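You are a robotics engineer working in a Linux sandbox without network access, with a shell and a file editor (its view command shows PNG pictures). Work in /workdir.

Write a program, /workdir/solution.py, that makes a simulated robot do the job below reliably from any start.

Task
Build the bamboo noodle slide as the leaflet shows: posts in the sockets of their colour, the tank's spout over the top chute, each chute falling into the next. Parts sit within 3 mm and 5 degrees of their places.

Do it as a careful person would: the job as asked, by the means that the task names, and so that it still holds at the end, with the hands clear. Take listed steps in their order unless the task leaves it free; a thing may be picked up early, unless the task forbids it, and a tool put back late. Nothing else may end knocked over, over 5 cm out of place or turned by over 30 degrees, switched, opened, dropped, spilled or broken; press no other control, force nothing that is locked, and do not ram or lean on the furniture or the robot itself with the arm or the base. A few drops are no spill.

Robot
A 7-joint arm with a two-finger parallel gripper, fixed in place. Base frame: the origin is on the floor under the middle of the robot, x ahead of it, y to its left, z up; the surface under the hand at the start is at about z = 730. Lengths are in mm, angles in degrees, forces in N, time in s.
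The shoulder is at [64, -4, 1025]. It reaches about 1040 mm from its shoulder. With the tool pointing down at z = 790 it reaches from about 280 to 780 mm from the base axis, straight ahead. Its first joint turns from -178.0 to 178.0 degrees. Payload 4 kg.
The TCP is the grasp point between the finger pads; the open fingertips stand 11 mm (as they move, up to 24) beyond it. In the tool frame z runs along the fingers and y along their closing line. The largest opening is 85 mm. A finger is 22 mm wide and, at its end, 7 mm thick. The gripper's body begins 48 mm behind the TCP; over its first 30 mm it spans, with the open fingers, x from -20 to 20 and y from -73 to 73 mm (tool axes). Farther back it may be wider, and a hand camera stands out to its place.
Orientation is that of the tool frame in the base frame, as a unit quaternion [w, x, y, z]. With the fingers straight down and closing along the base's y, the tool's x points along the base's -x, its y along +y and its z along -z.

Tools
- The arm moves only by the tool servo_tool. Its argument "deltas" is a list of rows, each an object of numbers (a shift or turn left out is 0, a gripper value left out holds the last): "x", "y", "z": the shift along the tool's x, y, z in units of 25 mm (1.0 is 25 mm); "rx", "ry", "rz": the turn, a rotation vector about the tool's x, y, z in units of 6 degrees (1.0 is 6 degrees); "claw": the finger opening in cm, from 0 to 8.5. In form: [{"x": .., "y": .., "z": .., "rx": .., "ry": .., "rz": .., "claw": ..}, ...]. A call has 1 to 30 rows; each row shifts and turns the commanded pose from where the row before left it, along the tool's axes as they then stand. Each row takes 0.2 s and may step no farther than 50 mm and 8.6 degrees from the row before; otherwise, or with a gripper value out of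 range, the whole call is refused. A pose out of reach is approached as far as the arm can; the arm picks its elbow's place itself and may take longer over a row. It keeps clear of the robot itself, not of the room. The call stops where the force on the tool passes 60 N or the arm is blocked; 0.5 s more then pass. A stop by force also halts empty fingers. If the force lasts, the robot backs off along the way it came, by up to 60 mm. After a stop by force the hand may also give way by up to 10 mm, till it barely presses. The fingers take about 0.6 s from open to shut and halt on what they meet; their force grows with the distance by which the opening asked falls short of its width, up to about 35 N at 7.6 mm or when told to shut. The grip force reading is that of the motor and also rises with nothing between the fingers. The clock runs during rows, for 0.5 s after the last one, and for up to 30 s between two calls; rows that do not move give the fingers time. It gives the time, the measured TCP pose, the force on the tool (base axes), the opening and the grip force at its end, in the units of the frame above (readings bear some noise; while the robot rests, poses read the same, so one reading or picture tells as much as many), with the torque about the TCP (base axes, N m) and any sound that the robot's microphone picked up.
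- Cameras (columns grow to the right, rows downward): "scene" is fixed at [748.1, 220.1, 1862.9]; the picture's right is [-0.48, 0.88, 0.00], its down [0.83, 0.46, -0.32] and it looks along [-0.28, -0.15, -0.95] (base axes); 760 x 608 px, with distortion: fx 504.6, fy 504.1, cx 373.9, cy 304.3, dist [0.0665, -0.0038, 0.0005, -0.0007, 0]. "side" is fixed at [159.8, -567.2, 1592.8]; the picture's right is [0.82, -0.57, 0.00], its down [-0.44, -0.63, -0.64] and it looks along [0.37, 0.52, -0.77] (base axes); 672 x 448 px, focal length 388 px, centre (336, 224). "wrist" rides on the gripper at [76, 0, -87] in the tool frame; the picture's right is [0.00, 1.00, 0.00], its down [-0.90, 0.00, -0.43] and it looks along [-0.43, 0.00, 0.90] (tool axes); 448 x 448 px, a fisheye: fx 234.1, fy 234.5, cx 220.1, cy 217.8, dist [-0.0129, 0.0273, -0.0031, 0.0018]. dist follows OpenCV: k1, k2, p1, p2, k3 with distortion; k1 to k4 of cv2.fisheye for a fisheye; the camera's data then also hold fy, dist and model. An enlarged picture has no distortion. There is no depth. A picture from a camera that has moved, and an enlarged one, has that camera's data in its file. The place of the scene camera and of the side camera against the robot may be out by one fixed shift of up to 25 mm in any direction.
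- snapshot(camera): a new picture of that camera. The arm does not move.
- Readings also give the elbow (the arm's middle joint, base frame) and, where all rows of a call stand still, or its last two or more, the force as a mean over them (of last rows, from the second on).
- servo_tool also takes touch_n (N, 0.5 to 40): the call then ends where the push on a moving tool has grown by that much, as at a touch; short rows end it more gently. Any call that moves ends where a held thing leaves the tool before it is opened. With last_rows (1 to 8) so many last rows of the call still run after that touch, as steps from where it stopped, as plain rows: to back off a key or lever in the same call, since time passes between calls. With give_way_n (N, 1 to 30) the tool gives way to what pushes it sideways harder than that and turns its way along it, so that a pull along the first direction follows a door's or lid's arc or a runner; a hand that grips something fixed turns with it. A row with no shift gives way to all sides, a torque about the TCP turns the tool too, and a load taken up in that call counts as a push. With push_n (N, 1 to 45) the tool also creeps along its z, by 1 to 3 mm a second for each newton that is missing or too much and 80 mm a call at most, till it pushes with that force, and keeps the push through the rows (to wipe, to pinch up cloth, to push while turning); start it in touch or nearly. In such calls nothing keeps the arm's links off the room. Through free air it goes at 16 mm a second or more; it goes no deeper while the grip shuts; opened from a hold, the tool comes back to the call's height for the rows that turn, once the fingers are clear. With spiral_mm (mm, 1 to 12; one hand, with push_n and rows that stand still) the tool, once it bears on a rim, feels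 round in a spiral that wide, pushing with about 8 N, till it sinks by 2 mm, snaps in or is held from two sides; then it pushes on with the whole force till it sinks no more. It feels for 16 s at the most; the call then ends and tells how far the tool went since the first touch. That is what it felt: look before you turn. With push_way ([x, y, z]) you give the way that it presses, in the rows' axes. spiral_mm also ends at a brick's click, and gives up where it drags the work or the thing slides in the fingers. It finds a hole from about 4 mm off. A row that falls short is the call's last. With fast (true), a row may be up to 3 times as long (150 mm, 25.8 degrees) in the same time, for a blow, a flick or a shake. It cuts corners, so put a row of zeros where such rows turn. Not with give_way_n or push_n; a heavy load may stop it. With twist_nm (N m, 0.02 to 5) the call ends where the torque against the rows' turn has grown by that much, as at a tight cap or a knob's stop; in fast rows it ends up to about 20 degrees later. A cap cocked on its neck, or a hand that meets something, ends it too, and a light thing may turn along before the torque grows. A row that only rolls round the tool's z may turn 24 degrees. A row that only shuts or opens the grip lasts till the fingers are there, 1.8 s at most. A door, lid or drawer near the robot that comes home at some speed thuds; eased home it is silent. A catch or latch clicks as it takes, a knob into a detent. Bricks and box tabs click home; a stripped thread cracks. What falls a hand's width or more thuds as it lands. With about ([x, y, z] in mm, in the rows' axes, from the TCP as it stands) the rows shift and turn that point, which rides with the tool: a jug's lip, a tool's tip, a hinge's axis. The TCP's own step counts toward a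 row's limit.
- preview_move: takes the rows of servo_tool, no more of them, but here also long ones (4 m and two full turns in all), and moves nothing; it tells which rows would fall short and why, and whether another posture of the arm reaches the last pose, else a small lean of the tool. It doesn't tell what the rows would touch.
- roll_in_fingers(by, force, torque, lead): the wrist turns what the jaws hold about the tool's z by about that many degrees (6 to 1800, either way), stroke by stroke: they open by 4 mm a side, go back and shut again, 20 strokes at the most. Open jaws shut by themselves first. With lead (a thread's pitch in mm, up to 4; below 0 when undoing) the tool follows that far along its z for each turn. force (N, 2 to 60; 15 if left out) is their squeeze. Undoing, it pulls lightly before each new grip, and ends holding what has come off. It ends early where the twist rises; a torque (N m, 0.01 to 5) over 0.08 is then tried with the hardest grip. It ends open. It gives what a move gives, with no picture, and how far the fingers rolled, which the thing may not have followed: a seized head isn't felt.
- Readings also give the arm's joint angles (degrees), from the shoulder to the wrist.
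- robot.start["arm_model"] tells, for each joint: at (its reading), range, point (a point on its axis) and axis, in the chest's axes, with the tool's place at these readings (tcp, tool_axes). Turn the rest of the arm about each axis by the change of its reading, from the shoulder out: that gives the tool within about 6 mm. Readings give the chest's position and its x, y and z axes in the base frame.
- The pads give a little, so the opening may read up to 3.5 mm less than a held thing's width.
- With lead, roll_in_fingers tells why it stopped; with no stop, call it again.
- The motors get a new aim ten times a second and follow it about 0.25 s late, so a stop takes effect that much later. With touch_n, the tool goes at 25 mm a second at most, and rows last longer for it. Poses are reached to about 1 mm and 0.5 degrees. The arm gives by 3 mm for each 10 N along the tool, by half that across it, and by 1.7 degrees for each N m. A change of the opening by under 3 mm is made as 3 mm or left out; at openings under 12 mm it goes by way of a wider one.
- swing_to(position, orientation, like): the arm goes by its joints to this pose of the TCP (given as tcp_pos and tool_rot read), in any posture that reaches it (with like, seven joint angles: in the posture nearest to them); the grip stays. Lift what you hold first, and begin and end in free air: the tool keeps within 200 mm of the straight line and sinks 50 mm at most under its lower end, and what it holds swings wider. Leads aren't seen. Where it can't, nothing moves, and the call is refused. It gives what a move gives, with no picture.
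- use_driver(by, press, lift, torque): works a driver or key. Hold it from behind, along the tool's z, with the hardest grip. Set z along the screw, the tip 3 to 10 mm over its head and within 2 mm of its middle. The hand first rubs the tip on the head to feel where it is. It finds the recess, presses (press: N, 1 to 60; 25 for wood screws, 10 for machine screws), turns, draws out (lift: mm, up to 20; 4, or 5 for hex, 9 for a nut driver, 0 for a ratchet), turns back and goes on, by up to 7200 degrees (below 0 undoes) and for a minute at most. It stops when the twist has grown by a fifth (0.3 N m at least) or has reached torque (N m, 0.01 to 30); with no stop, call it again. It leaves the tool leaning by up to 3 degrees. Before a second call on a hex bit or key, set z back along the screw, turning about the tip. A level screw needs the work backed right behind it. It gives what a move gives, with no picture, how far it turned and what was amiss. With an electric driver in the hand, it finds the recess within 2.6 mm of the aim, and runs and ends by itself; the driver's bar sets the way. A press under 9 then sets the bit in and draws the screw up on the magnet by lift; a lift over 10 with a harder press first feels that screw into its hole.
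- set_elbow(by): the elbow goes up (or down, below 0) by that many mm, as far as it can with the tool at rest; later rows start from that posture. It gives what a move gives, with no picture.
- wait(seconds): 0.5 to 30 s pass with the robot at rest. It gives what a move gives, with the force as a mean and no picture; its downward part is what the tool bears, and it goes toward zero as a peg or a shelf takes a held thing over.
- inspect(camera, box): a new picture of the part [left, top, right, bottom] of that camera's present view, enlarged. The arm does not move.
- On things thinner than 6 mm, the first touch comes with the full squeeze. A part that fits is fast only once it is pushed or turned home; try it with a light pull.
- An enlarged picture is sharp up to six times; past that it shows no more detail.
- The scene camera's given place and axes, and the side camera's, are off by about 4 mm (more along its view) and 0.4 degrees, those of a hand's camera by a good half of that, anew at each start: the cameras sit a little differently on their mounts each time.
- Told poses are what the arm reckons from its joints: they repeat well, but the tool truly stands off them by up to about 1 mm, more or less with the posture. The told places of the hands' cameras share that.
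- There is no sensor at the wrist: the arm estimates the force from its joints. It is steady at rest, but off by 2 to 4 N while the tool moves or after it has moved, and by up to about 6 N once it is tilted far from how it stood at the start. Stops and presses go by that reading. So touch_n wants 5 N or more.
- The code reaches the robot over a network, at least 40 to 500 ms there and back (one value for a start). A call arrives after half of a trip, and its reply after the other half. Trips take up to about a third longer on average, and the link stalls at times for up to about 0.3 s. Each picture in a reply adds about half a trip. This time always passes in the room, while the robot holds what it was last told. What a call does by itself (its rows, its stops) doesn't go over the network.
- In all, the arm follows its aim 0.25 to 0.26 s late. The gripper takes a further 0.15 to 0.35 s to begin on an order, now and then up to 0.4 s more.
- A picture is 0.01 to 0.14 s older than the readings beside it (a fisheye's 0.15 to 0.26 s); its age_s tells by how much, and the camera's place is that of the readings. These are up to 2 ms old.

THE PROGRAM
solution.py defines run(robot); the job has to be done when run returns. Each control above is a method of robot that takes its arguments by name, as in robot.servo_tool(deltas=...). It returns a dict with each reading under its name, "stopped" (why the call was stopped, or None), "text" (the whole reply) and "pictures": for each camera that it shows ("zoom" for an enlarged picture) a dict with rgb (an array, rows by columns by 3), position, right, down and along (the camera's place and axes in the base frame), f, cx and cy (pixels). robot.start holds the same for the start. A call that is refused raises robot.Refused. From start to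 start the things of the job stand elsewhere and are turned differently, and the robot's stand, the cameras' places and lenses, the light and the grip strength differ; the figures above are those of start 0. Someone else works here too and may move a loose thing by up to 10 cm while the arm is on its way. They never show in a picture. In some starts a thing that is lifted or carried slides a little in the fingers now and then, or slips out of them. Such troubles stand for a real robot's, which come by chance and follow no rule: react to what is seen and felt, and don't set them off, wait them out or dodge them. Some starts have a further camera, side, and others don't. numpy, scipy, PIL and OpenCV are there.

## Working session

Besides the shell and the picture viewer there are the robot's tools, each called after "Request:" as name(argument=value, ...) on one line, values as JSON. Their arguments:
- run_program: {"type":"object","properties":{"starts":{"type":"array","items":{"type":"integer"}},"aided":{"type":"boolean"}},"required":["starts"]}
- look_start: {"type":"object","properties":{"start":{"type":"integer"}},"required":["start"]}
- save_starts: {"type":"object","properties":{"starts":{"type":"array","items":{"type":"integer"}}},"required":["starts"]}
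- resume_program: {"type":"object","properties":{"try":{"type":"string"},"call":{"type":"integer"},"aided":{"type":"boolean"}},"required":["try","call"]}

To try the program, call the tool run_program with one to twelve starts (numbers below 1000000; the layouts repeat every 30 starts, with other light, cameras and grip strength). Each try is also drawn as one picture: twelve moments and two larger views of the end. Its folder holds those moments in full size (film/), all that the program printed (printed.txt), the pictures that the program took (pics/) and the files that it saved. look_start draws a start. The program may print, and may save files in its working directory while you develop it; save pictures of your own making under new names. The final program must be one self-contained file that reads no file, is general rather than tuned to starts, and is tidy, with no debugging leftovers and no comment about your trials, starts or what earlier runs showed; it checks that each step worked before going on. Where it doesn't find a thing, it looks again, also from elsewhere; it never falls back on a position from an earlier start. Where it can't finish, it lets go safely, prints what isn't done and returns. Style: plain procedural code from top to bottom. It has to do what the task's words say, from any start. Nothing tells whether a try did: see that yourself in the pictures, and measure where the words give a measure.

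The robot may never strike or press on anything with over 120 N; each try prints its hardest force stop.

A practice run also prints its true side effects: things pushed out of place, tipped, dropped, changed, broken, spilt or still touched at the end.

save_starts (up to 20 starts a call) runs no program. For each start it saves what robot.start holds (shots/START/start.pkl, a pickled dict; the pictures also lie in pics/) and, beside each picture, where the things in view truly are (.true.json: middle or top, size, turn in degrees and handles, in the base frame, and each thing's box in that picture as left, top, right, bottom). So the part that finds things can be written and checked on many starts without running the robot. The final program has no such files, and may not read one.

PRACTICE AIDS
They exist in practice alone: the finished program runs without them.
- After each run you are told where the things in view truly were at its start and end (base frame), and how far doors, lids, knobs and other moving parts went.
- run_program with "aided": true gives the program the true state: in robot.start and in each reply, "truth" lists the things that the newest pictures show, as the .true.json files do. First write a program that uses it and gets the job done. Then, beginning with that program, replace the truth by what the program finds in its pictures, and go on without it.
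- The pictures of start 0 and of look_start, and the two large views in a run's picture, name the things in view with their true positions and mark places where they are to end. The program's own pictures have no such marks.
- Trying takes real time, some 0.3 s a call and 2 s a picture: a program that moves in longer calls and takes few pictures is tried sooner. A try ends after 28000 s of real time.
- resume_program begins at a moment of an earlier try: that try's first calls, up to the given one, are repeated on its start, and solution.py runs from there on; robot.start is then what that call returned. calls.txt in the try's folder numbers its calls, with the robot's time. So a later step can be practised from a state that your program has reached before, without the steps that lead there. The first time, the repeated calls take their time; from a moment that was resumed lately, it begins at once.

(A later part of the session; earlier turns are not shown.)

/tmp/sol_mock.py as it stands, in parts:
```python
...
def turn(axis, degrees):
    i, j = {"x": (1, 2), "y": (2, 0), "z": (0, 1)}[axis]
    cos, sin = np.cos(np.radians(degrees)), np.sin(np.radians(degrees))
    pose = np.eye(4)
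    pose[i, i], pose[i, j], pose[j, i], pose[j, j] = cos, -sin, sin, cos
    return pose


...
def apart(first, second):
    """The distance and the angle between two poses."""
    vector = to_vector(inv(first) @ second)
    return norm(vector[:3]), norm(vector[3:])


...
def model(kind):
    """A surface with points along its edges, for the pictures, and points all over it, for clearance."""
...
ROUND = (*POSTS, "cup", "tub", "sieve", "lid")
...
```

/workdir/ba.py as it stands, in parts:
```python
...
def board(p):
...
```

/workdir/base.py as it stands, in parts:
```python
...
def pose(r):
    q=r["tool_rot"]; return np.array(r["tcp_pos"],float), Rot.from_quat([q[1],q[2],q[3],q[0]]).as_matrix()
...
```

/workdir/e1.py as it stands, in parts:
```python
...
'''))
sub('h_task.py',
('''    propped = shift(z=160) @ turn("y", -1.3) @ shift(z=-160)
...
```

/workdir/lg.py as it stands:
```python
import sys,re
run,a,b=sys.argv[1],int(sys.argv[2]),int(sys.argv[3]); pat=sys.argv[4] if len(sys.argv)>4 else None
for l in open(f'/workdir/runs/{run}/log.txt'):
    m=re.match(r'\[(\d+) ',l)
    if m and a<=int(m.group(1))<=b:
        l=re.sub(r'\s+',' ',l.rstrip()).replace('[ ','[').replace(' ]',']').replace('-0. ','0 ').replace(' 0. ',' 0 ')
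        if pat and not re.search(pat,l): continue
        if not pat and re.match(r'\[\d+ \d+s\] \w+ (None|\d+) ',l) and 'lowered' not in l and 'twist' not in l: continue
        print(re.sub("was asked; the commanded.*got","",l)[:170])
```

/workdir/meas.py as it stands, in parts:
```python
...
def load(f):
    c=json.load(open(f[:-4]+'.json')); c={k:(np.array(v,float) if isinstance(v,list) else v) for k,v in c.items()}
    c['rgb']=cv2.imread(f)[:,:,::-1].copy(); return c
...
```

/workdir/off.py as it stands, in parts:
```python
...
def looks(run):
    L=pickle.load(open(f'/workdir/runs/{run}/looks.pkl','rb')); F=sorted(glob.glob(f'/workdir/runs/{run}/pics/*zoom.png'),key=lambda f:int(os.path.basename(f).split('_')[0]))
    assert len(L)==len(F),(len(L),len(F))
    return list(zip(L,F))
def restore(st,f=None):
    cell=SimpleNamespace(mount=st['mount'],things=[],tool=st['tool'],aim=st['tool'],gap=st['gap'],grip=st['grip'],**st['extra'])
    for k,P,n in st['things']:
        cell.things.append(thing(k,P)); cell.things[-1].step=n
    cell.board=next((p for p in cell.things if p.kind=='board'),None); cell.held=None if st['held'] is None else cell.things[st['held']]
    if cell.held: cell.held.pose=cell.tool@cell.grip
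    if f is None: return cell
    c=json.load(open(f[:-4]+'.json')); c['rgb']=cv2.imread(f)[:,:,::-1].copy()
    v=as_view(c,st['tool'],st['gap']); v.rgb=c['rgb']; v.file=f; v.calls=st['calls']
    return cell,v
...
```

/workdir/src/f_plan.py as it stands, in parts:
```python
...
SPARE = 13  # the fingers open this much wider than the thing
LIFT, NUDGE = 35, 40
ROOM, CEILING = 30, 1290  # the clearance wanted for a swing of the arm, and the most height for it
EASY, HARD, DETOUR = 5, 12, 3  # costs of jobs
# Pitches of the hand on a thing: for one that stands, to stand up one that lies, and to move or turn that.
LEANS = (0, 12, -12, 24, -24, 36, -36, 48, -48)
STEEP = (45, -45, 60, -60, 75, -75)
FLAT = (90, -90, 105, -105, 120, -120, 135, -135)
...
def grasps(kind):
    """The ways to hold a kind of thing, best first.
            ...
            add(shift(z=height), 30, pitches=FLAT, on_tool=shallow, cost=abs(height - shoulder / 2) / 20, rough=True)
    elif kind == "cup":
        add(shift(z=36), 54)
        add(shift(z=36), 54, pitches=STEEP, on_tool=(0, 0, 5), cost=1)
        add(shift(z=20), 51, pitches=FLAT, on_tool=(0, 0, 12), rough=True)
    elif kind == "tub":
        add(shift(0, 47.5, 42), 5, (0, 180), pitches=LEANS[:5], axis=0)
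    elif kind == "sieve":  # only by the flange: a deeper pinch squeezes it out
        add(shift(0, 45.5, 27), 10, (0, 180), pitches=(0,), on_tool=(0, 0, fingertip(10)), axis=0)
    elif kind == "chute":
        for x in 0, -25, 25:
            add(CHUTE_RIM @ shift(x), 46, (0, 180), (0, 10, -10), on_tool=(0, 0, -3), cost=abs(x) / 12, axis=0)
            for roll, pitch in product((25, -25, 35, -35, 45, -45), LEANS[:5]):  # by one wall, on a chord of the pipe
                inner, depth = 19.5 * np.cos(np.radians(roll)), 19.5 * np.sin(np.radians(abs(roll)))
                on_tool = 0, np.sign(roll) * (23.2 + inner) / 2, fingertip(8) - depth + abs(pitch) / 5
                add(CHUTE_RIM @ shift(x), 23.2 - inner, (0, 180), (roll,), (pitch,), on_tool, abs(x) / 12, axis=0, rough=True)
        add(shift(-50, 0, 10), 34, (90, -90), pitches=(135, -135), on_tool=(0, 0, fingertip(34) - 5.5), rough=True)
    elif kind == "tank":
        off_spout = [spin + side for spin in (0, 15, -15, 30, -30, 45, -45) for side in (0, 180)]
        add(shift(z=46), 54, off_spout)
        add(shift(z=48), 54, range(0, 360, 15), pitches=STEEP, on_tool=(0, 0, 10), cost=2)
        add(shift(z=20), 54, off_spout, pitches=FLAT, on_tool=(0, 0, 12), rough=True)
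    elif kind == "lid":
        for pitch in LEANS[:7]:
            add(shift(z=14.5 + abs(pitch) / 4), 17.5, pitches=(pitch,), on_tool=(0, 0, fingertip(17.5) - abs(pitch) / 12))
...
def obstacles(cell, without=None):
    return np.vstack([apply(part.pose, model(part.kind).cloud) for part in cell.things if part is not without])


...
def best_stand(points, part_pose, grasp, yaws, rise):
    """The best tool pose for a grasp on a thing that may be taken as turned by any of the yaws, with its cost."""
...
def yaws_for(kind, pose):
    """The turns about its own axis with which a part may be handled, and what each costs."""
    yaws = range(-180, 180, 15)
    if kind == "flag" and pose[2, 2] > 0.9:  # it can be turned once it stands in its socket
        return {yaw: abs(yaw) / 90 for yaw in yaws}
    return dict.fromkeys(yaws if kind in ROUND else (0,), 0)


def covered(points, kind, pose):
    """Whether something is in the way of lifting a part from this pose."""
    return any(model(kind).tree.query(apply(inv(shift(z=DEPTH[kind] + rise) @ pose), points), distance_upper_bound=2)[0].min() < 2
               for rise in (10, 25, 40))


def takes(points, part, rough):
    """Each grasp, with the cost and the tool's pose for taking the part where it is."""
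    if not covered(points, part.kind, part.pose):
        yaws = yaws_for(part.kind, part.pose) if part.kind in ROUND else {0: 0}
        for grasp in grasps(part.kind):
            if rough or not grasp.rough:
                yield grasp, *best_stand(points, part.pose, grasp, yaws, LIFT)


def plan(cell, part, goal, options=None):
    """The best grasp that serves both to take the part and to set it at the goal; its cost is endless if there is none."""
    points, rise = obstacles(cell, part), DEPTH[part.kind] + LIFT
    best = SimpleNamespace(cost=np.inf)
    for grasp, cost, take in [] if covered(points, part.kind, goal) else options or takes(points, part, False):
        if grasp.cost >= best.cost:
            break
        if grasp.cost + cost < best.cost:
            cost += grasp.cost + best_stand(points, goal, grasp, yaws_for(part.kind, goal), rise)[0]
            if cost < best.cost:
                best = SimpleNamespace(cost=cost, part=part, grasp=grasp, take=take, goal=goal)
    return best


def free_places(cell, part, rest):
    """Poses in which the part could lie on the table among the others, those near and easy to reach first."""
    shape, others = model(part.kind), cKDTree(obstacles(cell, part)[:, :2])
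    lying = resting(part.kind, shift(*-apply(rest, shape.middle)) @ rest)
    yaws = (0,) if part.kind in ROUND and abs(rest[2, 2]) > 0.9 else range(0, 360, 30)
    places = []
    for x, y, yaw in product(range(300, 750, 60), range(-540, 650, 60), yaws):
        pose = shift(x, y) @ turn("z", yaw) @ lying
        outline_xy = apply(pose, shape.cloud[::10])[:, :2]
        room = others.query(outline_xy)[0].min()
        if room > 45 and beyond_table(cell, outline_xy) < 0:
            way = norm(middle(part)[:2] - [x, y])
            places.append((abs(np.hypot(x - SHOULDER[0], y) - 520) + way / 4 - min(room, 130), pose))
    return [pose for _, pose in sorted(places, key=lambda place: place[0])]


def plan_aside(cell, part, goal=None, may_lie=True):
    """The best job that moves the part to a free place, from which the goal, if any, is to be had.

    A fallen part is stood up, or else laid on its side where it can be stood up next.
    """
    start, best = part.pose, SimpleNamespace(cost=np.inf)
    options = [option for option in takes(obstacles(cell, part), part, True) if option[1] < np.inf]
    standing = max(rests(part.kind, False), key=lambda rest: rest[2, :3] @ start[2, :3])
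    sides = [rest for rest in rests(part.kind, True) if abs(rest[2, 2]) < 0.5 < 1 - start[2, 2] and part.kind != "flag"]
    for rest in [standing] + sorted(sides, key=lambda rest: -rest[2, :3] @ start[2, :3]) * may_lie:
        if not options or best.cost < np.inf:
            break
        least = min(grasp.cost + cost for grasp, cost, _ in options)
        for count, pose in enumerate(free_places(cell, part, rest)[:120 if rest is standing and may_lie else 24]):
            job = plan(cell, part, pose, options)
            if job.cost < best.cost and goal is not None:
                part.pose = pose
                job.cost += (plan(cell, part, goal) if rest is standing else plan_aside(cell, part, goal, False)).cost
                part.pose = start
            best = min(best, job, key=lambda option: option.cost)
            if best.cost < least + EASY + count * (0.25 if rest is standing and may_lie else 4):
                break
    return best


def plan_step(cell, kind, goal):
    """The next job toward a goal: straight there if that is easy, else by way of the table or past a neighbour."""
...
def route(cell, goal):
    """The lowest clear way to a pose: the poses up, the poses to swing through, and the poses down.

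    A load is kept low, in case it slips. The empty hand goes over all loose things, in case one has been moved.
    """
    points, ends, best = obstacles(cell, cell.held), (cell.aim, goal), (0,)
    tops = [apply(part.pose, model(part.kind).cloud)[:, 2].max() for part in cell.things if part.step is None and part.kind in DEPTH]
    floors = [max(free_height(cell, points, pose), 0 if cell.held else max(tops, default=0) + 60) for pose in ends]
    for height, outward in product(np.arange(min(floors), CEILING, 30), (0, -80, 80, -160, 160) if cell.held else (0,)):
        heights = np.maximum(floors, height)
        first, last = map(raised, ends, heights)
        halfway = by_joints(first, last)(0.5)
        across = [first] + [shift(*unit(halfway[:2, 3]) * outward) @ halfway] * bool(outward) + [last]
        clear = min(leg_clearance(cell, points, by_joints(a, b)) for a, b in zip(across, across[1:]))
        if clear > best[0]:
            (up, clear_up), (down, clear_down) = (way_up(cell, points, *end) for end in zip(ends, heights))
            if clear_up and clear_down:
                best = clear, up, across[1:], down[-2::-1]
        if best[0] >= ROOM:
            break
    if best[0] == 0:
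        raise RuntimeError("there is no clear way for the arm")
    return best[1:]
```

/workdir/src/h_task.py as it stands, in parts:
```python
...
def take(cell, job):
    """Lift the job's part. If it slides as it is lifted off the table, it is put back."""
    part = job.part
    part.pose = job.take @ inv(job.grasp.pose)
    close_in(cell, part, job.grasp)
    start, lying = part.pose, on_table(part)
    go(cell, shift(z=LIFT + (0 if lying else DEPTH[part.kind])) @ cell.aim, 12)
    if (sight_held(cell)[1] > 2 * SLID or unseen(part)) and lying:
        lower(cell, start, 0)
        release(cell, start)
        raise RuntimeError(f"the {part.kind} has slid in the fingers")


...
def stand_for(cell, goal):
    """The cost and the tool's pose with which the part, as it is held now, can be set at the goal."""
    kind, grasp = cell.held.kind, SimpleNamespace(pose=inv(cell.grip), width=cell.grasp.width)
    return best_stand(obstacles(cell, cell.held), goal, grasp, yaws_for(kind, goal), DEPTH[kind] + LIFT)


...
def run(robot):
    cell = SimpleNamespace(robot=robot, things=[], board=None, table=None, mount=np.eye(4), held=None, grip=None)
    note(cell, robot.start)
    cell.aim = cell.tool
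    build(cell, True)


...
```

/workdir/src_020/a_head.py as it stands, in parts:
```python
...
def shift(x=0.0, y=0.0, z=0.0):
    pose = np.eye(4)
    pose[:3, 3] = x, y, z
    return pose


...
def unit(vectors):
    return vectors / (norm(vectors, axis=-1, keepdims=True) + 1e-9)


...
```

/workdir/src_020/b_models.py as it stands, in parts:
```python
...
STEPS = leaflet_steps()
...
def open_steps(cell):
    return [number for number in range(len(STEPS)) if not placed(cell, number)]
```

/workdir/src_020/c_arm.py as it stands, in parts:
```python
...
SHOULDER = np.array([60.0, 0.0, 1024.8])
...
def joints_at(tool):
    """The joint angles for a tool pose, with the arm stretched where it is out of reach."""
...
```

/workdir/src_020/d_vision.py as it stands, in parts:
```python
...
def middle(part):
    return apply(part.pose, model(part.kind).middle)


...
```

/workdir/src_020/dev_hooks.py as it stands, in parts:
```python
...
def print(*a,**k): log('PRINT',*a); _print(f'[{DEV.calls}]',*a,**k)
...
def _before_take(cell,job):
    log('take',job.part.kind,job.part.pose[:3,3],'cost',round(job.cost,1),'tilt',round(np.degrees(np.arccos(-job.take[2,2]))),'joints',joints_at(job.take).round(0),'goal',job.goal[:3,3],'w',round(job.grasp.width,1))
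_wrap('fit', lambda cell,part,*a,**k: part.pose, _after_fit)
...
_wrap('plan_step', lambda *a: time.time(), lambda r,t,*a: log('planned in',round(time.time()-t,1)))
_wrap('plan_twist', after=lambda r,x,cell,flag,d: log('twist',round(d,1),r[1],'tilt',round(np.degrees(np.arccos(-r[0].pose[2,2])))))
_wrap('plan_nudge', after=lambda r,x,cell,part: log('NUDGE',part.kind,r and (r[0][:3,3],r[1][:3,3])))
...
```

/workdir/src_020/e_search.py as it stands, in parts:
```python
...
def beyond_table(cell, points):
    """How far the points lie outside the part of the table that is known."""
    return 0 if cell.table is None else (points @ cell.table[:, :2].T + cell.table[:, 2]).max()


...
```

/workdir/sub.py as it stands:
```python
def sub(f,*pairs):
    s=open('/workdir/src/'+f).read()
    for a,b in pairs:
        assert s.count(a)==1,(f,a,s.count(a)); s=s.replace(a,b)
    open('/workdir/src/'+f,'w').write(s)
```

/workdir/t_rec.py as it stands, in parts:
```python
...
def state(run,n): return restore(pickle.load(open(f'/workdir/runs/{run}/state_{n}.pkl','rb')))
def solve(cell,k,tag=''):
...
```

View /workdir/pics/m1.png

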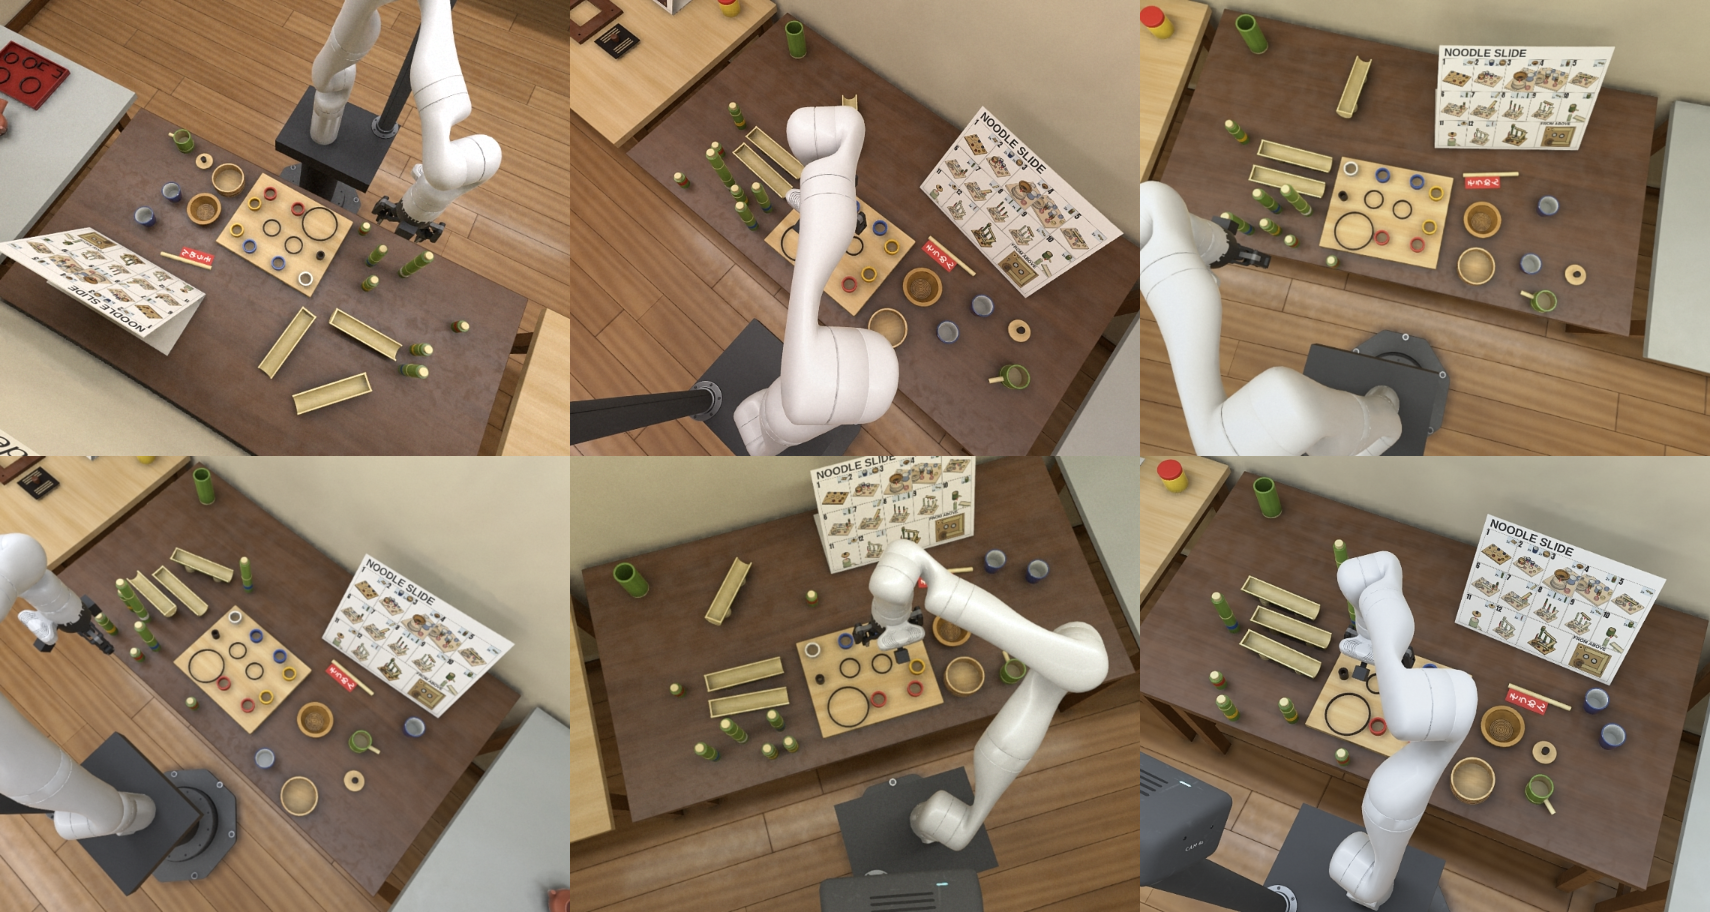

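```bash
cd /workdir; python - <<'E'
from sub import sub
sub('f_plan.py',('''        across = [first] + [shift(*unit(halfway[:2, 3]) * outward) @ halfway] * bool(outward) + [last]
''','''        detour = shift(*unit(halfway[:2, 3]) * outward) @ halfway
        across = [first, detour, last] if outward and beyond_table(cell, detour[None, :2, 3]) < -40 else [first, last]
'''),
('pitches=(135, -135), on_tool','pitches=STEEP[2:] + FLAT, on_tool'),
('shift(0, 45.5, 27)','shift(0, 45.5, 27.3)'),
('''        room = others.query(outline_xy)[0].min()
        if room > 45 and beyond_table(cell, outline_xy) < 0:
            way = norm(middle(part)[:2] - [x, y])
            places.append((abs(np.hypot(x - SHOULDER[0], y) - 520) + way / 4 - min(room, 130), pose))
''','''        room, inside = others.query(outline_xy)[0].min(), -beyond_table(cell, outline_xy)
        if room > 15 and inside > 0:
            way = norm(middle(part)[:2] - [x, y])
            places.append((abs(np.hypot(x - SHOULDER[0], y) - 520) + way / 4 - min(room, 130) - 3 * min(room, inside, 45), pose))
'''))
sub('dev_hooks.py',('np.arccos(-job.take[2,2])','np.arccos(np.clip(-job.take[2,2],-1,1))'),('np.arccos(-r[0].pose[2,2])','np.arccos(np.clip(-r[0].pose[2,2],-1,1))'))
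E
cat > /tmp/t1.py <<'E'
import sys; sys.path.insert(0,'/workdir')
from t_rec import *
for run,n,k in ('020_start5',931,'chute'),('020_start16',981,'chute'),('020_start15',574,'red'):
    cell=state(run,n)
    G=cell.board.pose@next(STEPS[n] for n in open_steps(cell) if STEPS[n].kind==k).pose
    job=plan_step(cell,k,G); cell.gap=job.grasp.width+SPARE
    r=route(cell,job.take@shift(z=-60)); print([p[:3,3] for q in r for p in q])
    solve(cell,k,run)
    if k=='chute':
        for p in cell.things:
            if p.kind==k and p.step is None and p.pose[2,2]>.9: cell.things.remove(p); break
        solve(cell,k,run+' other')
E
python /tmp/t1.py;  python lg.py 020_start18 0 2000 'PRINT|DROP|STEP|take|NUDGE|stop|SKIP|SOUND' | head -120
```

```text
[array([ 557.1, -432.4, 1138.8]), array([ 557.1, -432.4, 1138.8]), array([ 557.1, -432.4, 1138.8]), array([ 865.46,  290.49, 1002.  ]), array([865.46, 290.49, 817.96]), array([865.46, 290.49, 817.96])]
020_start5 chute chw46c12t42>660,-301,u1.0 chw46c1t6 3s
[53 107s] ==== STEP 0 cup real 353
[53 107s] take cup [452.17 -209.46 730.] cost 0.4 tilt 0 joints [-28. 41. 107. 0 32. -2.] goal [507.56 221.67 750.] w 54
[88 202s] ==== STEP 1 cup real 492
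[88 202s] take cup [532.6 -229.58 730.] cost 0.6 tilt 0 joints [-26. 48. 89. 0 43. 5.] goal [491.88 137.13 750.] w 54
[104 226s] DROP cup 160 [532.6 -229.7 925.8]
[104 226s] PRINT DROP cup
[105 227s] SOUND heard: thud
[111 238s] PRINT Looking again, since the cup has slipped out.
[144 281s] ==== STEP 1 cup real 610
[144 281s] take cup [532.25 -332.06 778.] cost 29.5 tilt 60 joints [-8. 73. 64. 55. 82. -140.] goal [503.78 -240. 751.12] w 51
[176 368s] ==== STEP 1 cup real 768
[176 368s] take cup [502.79 -247.36 751.12] cost 6.4 tilt 70 joints [-66. 72. 129. -117. 79. -160.] goal [491.76 136.49 750.] w 54
[177 371s] PRINT Looking again, since there is no clear way for the arm.
[210 417s] ==== STEP 1 cup real 843
[210 417s] take cup [499.98 -247.64 751.12] cost 6.6 tilt 70 joints [-66. 73. 130. -118. 80. -159.] goal [491.91 136.51 750.] w 54
[211 426s] PRINT Looking again, since there is no clear way for the arm.
[242 469s] ==== STEP 1 cup real 915
[242 469s] take cup [500.02 -247.58 751.12] cost 6.5 tilt 70 joints [-66. 73. 130. -117. 80. -159.] goal [492. 136.54 750.] w 54
[243 479s] PRINT Looking again, since there is no clear way for the arm.
[274 520s] ==== STEP 1 cup real 982
[274 520s] take cup [500.04 -247.47 751.12] cost 6.6 tilt 70 joints [-66. 73. 130. -118. 80. -159.] goal [491.81 136.56 750.] w 54
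[275 530s] PRINT Looking again, since there is no clear way for the arm.
[275 530s] PRINT Not done: cup (step 2), tub (step 3), sieve (step 4), red (step 5), red (step 6), chute (step 7), yellow (step 8), yellow (step 9), chute (step 10), whit
[275 530s] SKIP [1]
[306 571s] ==== STEP 2 tub real 1049
[306 571s] take tub [360.53 -82.77 730.] cost 1.6 tilt 12 joints [-5. 36. 122. 2. 34. 4.] goal [409.15 258.57 750.] w 5
[321 605s] DROP tub 81 [361.7 -34.6 853.4]
[321 605s] PRINT DROP tub
[329 619s] PRINT Looking again, since the tub has slipped out.
[362 664s] ==== STEP 2 tub real 1146
[362 664s] take tub [365.99 -68.17 730.] cost 1.6 tilt 0 joints [-10. 35. 123. 0 23. -76.] goal [409.17 258.63 750.01] w 5
[397 724s] ==== STEP 3 sieve real 1201
[397 724s] take sieve [518.12 -83.6 730.] cost 2.3 tilt 0 joints [-16. 41. 102. 0 37. 1.] goal [409.17 258.63 764.01] w 10
[434 779s] ==== STEP 4 red real 1255
[434 779s] take red [322.21 417.96 730.] cost 4.8 tilt 0 joints [58. 44. 96. 0 39. 5.] goal [397.82 77.92 750.01] w 30
[470 838s] ==== STEP 5 red real 1339
[470 838s] take red [440.68 437. 730.] cost 5.2 tilt 0 joints [49. 53. 76. 0 51. -34.] goal [401.33 177.85 750.01] w 30
[505 896s] ==== STEP 6 chute real 1405
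[505 896s] take chute [522.73 476.13 730.] cost 1.0 tilt 6 joints [47. 69. 40. 3. 77. 33.] goal [399.58 127.89 795.01] w 46
[522 922s] DROP chute 176 [521.5 477. 947.6]
[522 922s] PRINT DROP chute
[523 924s] SOUND heard: thud
[524 926s] SOUND heard: thud
[530 936s] PRINT Looking again, since the chute has slipped out.
[595 1052s] ==== STEP 6 chute real 1905
[595 1052s] take chute [757.75 205.67 730.] cost 2.6 tilt 6 joints [15. 71. 35. -3. 70. 34.] goal [399.6 127.71 795.01] w 46
[602 1094s] PRINT Looking again, since the chute isn't where it was.
[668 1214s] ==== STEP 6 chute real 2310
[668 1214s] take chute [745.84 387.18 730.] cost 3.6 tilt 30 joints [39. 72. 38. 31. 56. 108.] goal [399.57 127.68 795.01] w 46
[704 1301s] ==== STEP 7 yellow real 2361
[704 1301s] take yellow [341.54 671.02 730.] cost 1.9 tilt 12 joints [62. 70. 31. -12. 76. -107.] goal [551.97 49.4 750.01] w 30
[741 1372s] ==== STEP 8 yellow real 2429
[741 1372s] take yellow [463.04 638.89 730.] cost 2.1 tilt 12 joints [60. 69. 32. 7. 69. 145.] goal [452.03 52.83 750.01] w 30
[757 1399s] DROP yellow 55 [462.7 638.4 868.7]
[757 1399s] PRINT DROP yellow
[765 1418s] PRINT Looking again, since the yellow has slipped out.
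[831 1535s] ==== STEP 8 yellow real 2812
[831 1535s] take yellow [440.97 662.49 745.] cost 22.9 tilt 15 joints [68. 77. 24. 8. 66. 59.] goal [540. -60. 730.] w 30
[846 1590s] PRINT Looking again, since there is no clear way for the arm.
[847 1594s] PRINT Looking again, since there is no clear way for the arm.
[848 1598s] PRINT Looking again, since there is no clear way for the arm.
[849 1602s] PRINT Looking again, since there is no clear way for the arm.
[850 1607s] stop servo_tool stopped in row 11: the force on the tool changed [0.1, 0.0, 1.6] [389.5, 718.8, 762.6]
[853 1613s] PRINT Not done: yellow (step 9), chute (step 10), white (step 11), blue (step 12), blue (step 13), chute (step 14), tank (step 15), lid (step 16), flag (step 
[853 1613s] SKIP [1, 8, 9]
[919 1732s] ==== STEP 10 white real 3330
[919 1732s] take white [554.54 636.76 730.] cost 3.4 tilt 24 joints [53. 61. 34. 3. 61. -8.] goal [583.55 300.44 750.01] w 30
[955 1829s] ==== STEP 11 blue real 3420
[955 1829s] take blue [454.19 574.66 745.] cost 13.8 tilt 30 joints [77. 78. 28. 29. 83. -110.] goal [580.41 208.49 750.01] w 30
[992 1891s] ==== STEP 12 blue real 3482
[992 1891s] PRINT Looking again, since no blue is to be seen.
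[1057 2008s] ==== STEP 12 blue real 3759
[1057 2008s] PRINT Looking again, since no blue is to be seen.
[1121 2154s] ==== STEP 12 blue real 4153
[1121 2154s] PRINT Looking again, since no blue is to be seen.
[1186 2298s] ==== STEP 12 blue real 4566
[1186 2298s] PRINT Looking again, since no blue is to be seen.
[1186 2298s] PRINT Not done: blue (step 13), chute (step 14), tank (step 15), lid (step 16), flag (step 17)
[1186 2298s] SKIP [1, 8, 9, 12, 13]
[1251 2443s] ==== STEP 14 tank real 4968Traceback (most recent call last):
  File "/tmp/t1.py", line 11, in <module>
    if p.kind==k and p.step is None and p.pose[2,2]>.9: cell.things.remove(p); break
                                                        ~~~~~~~~~~~~~~~~~~^^^
ValueError: The truth value of an array with more than one element is ambiguous. Use a.any() or a.all()
```

```bash
cd /workdir; sed -i 's/cell.things.remove(p); break/cell.things=[q for q in cell.things if q is not p]; break/; s/(.020_start15.,574,.red.):/("020_start15",574,"red"),("020_start18",176,"cup"),("020_start18",831,"yellow"):/' /tmp/t1.py; python /tmp/t1.py; python lg.py 020_start18 0 920 'blue None|missing|DROP' | cut -c1-100 | uniq | head -60
```

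```text
[array([ 557.1, -432.4, 1138.8]), array([ 557.1, -432.4, 1138.8]), array([ 557.1, -432.4, 1138.8]), array([ 865.46,  290.49, 1002.  ]), array([865.46, 290.49, 817.96]), array([865.46, 290.49, 817.96])]
020_start5 chute chw46c12t42>660,-301,u1.0 chw46c1t6 4s
020_start5 other chute chRw34c44t7>664,332,u0.1 chRw9c28t44>661,420,u1.0 chw46c2t6 11s
[array([ 674.1, -355. , 1138.4]), array([ 674.1, -355. , 1138.4]), array([ 674.1, -355. , 1138.4]), array([416.47, 330.02, 976.59]), array([466.37, 364.72, 824.14]), array([436.37, 364.72, 824.14])]
020_start16 chute chRw7c21t35>480,-241,u1.0 chw46c1t6 8s
020_start16 other chute chRw6c17t58>479,359,u1.0 chw46c1t6 4s
[array([ 557.8, -431.8, 1139.2]), array([ 557.8, -431.8, 1139.2]), array([ 557.8, -431.8, 1139.2]), array([ 489.75,  402.59, 1002.  ]), array([527.7 , 435.16, 820.54]), array([527.7 , 435.16, 820.54])]
020_start15 red rew30c35t15>480,-360,u1.0 rew30c5t0 24s
[array([ 526.6, -239.5,  805.4]), array([ 526.6, -239.5,  805.4]), array([ 432.63, -205.31, 1002.  ]), array([ 410.69, -250.8 ,  872.95]), array([ 410.69, -250.8 ,  776.17]), array([ 410.69, -250.8 ,  776.17])]
020_start18 cup cuw54c6t70 1s
[array([ 674.1, -353.4, 1139.2]), array([ 674.1, -353.4, 1139.2]), array([ 674.1, -353.4, 1139.2]), array([ 367.05,  679.92, 1002.  ]), array([377.93, 707.88, 820.54]), array([377.93, 707.88, 820.54])]
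020_start18 yellow yeRw30c22t15>360,540,u1.0 yew30c1t0 3s
[33 46s] search missing []
[53 107s] search missing []
[53 107s] blue None 0.65 [441.76 556.06 730.] 2 1.0
[53 107s] blue None 0.71 [313.31 595.76 730.] 1 1.0
[104 226s] DROP cup 160 [532.6 -229.7 925.8]
[104 226s] PRINT DROP cup
[144 281s] search missing []
[144 281s] blue None 0.64 [441.64 556.23 730.] 2 1.0
[144 281s] blue None 0.71 [313.27 595.79 730.] 1 1.0
[210 417s] search missing []
[210 417s] blue None 0.64 [441.85 556.07 730.] 2 1.0
[210 417s] blue None 0.71 [313.53 595.63 730.] 1 1.0
[242 469s] search missing []
[242 469s] blue None 0.63 [441.92 556.2 730.] 2 1.0
[242 469s] blue None 0.72 [313.59 595.69 730.] 1 1.0
[274 520s] search missing []
[274 520s] blue None 0.63 [441.83 556.21 730.] 2 1.0
[274 520s] blue None 0.71 [313.54 595.89 730.] 1 1.0
[306 571s] search missing []
[306 571s] blue None 0.64 [441.86 556.18 730.] 2 1.0
[306 571s] blue None 0.71 [313.48 595.91 730.] 1 1.0
[321 605s] DROP tub 81 [361.7 -34.6 853.4]
[321 605s] PRINT DROP tub
[362 664s] search missing []
[362 664s] blue None 0.64 [441.87 556.1 730.] 2 1.0
[362 664s] blue None 0.69 [313.41 595.71 730.] 1 1.0
[522 922s] DROP chute 176 [521.5 477. 947.6]
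[522 922s] PRINT DROP chute
[563 980s] search missing ['blue']
[595 1052s] search missing ['blue']
[595 1052s] blue None 0.78 [454.24 574.69 745.] -27 -0.0
[635 1139s] search missing ['blue']
[668 1214s] search missing ['blue']
[668 1214s] blue None 0.77 [454.21 574.71 745.] -28 -0.0
[757 1399s] DROP yellow 55 [462.7 638.4 868.7]
[757 1399s] PRINT DROP yellow
[798 1460s] search missing ['blue']
[831 1535s] search missing ['blue']
[831 1535s] blue None 0.79 [454.28 574.83 745.] -28 -0.0
[887 1659s] search missing ['blue']
[919 1732s] search missing ['blue']
[919 1732s] blue None 0.78 [454.19 574.66 745.] -29 -0.0
```

```bash
cd /workdir; python - <<'E'
from t_rec import *
L=pickle.load(open('runs/020_start18/looks.pkl','rb'))
st=[s for s in L if s['calls']<=846][-1]; cell=restore(st); print(st['calls'],cell.tool,joints_at(cell.tool))
for G in shift(540,-60,730),shift(360,540,730):
    c,tool=stand_for(cell,G); print(c,tool, joints_at(tool))
    r=route(cell,shift(z=60)@tool); print([p[:3,3] for q in r for p in q])
E
```

```text
846 [[ -0.64   0.75   0.2  389.6 ]
 [  0.77   0.62   0.16 718.8 ]
 [ -0.     0.25  -0.97 797.1 ]
 [  0.     0.     0.     1.  ]] [68.21 76.17 19.14  7.65 71.98 59.74]
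2.1745761291394365 [[  0.01   0.5    0.87 524.21]
 [  0.01  -0.87   0.5  -69.1 ]
 [  1.     0.    -0.01 804.28]
 [  0.     0.     0.     1.  ]] [ -48.76   79.9   121.8  -100.57   93.72 -158.55]
[array([389.6, 718.8, 797.1]), array([389.6, 718.8, 797.1]), array([ 359.9 ,  644.52, 1067.1 ]), array([504.43, -46.54, 980.18]), array([524.21, -69.1 , 864.28]), array([524.21, -69.1 , 864.28])]
1.0423453667470544 [[  0.01   0.     1.   341.78]
 [  0.    -1.     0.   540.01]
 [  1.     0.    -0.01 804.28]
 [  0.     0.     0.     1.  ]] [  92.93   80.44   76.01   87.2    90.76 -156.35]
[array([389.6, 718.8, 797.1]), array([389.6, 718.8, 797.1]), array([378.46, 690.94, 947.1 ]), array([341.78, 540.01, 947.1 ]), array([341.78, 540.01, 864.28]), array([341.78, 540.01, 864.28])]
```

```bash
cd /workdir; python - <<'E'
from sub import sub
sub('f_plan.py',('''def takes(points, part, rough):
    """Each grasp, with the cost and the tool's pose for taking the part where it is."""
    if not covered(points, part.kind, part.pose):
        yaws = yaws_for(part.kind, part.pose) if part.kind in ROUND else {0: 0}
        for grasp in grasps(part.kind):
            if rough or not grasp.rough:
                yield grasp, *best_stand(points, part.pose, grasp, yaws, LIFT)
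''','''def takes(cell, part, rough):
    """Each grasp, with the cost and the tool's pose for taking the part where it is. What was tried there costs more."""
    points = obstacles(cell, part)
    tried = [inv(part.pose) @ tool for tool in cell.tried if norm(tool[:3, 3] - middle(part)) < model(part.kind).radius + 20]
    for grasp in [] if covered(points, part.kind, part.pose) else grasps(part.kind):
        if rough or not grasp.rough:
            yaws = {yaw: sum(RETRY * (max(apart(tool, turn("z", yaw) @ grasp.pose)) < 20) for tool in tried)
                    for yaw in (YAWS if part.kind in ROUND else (0,))}
            yield grasp, *best_stand(points, part.pose, grasp, yaws, LIFT)
'''),
('takes(points, part, False)','takes(cell, part, False)'),('takes(obstacles(cell, part), part, True)','takes(cell, part, True)'),
('EASY, HARD, DETOUR = 5, 12, 3  # costs of jobs\n','EASY, HARD, DETOUR, RETRY = 5, 12, 3, 2  # costs of jobs\nYAWS = range(-180, 180, 15)\n'),
('''    yaws = range(-180, 180, 15)
    if kind == "flag" and pose[2, 2] > 0.9:  # it can be turned once it stands in its socket
        return {yaw: abs(yaw) / 90 for yaw in yaws}
    return dict.fromkeys(yaws if kind in ROUND else (0,), 0)
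''','''    if kind == "flag" and pose[2, 2] > 0.9:  # it can be turned once it stands in its socket
        return {yaw: abs(yaw) / 90 for yaw in YAWS}
    return dict.fromkeys(YAWS if kind in ROUND else (0,), 0)
'''))
sub('h_task.py',('''    part.pose = job.take @ inv(job.grasp.pose)
''','''    part.pose = job.take @ inv(job.grasp.pose)
    cell.tried.append(job.take)
'''),('things=[], board=None','things=[], tried=[], board=None'))
E
sed -i "s/cell=SimpleNamespace(mount=st\['mount'\],things=\[\],/cell=SimpleNamespace(mount=st['mount'],things=[],tried=[],/" off.py
./mk.sh hooks; cp solution.py /tmp/sol_mock.py; (python mock.py 017_start0 > /tmp/a1 2>&1 & python mock.py 018_start3 > /tmp/a2 2>&1; wait); cat /tmp/a1 /tmp/a2
```

```text
MOCK: hand hits -0.3 [352.02  54.56 791.82] 263
[744] The noodle slide is built.
end 745 737 [('cup', 0.0), ('cup', 0.0), ('tub', 0.0), ('sieve', 0.0), ('red', 0.1), ('red', 0.0), ('chute', 0.1), ('yellow', 0.1), ('yellow', 0.0), ('chute', 0.1), ('white', 0.0), ('blue', 0.0), ('blue', 0.0), ('chute', 0.1), ('tank', 0.1), ('lid', 0.1), ('flag', 1.0)]
MOCK: hand hits -0.3 [388.27 178.51 791.81] 266
[781] The noodle slide is built.
end 782 769 [('cup', 0.0), ('cup', 0.0), ('tub', 0.0), ('sieve', 0.0), ('red', 0.0), ('red', 0.0), ('chute', 0.0), ('yellow', 0.0), ('yellow', 0.1), ('chute', 0.1), ('white', 0.0), ('blue', 0.0), ('blue', 0.0), ('chute', 0.1), ('tank', 0.0), ('lid', 0.0), ('flag', 1.0)]
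```

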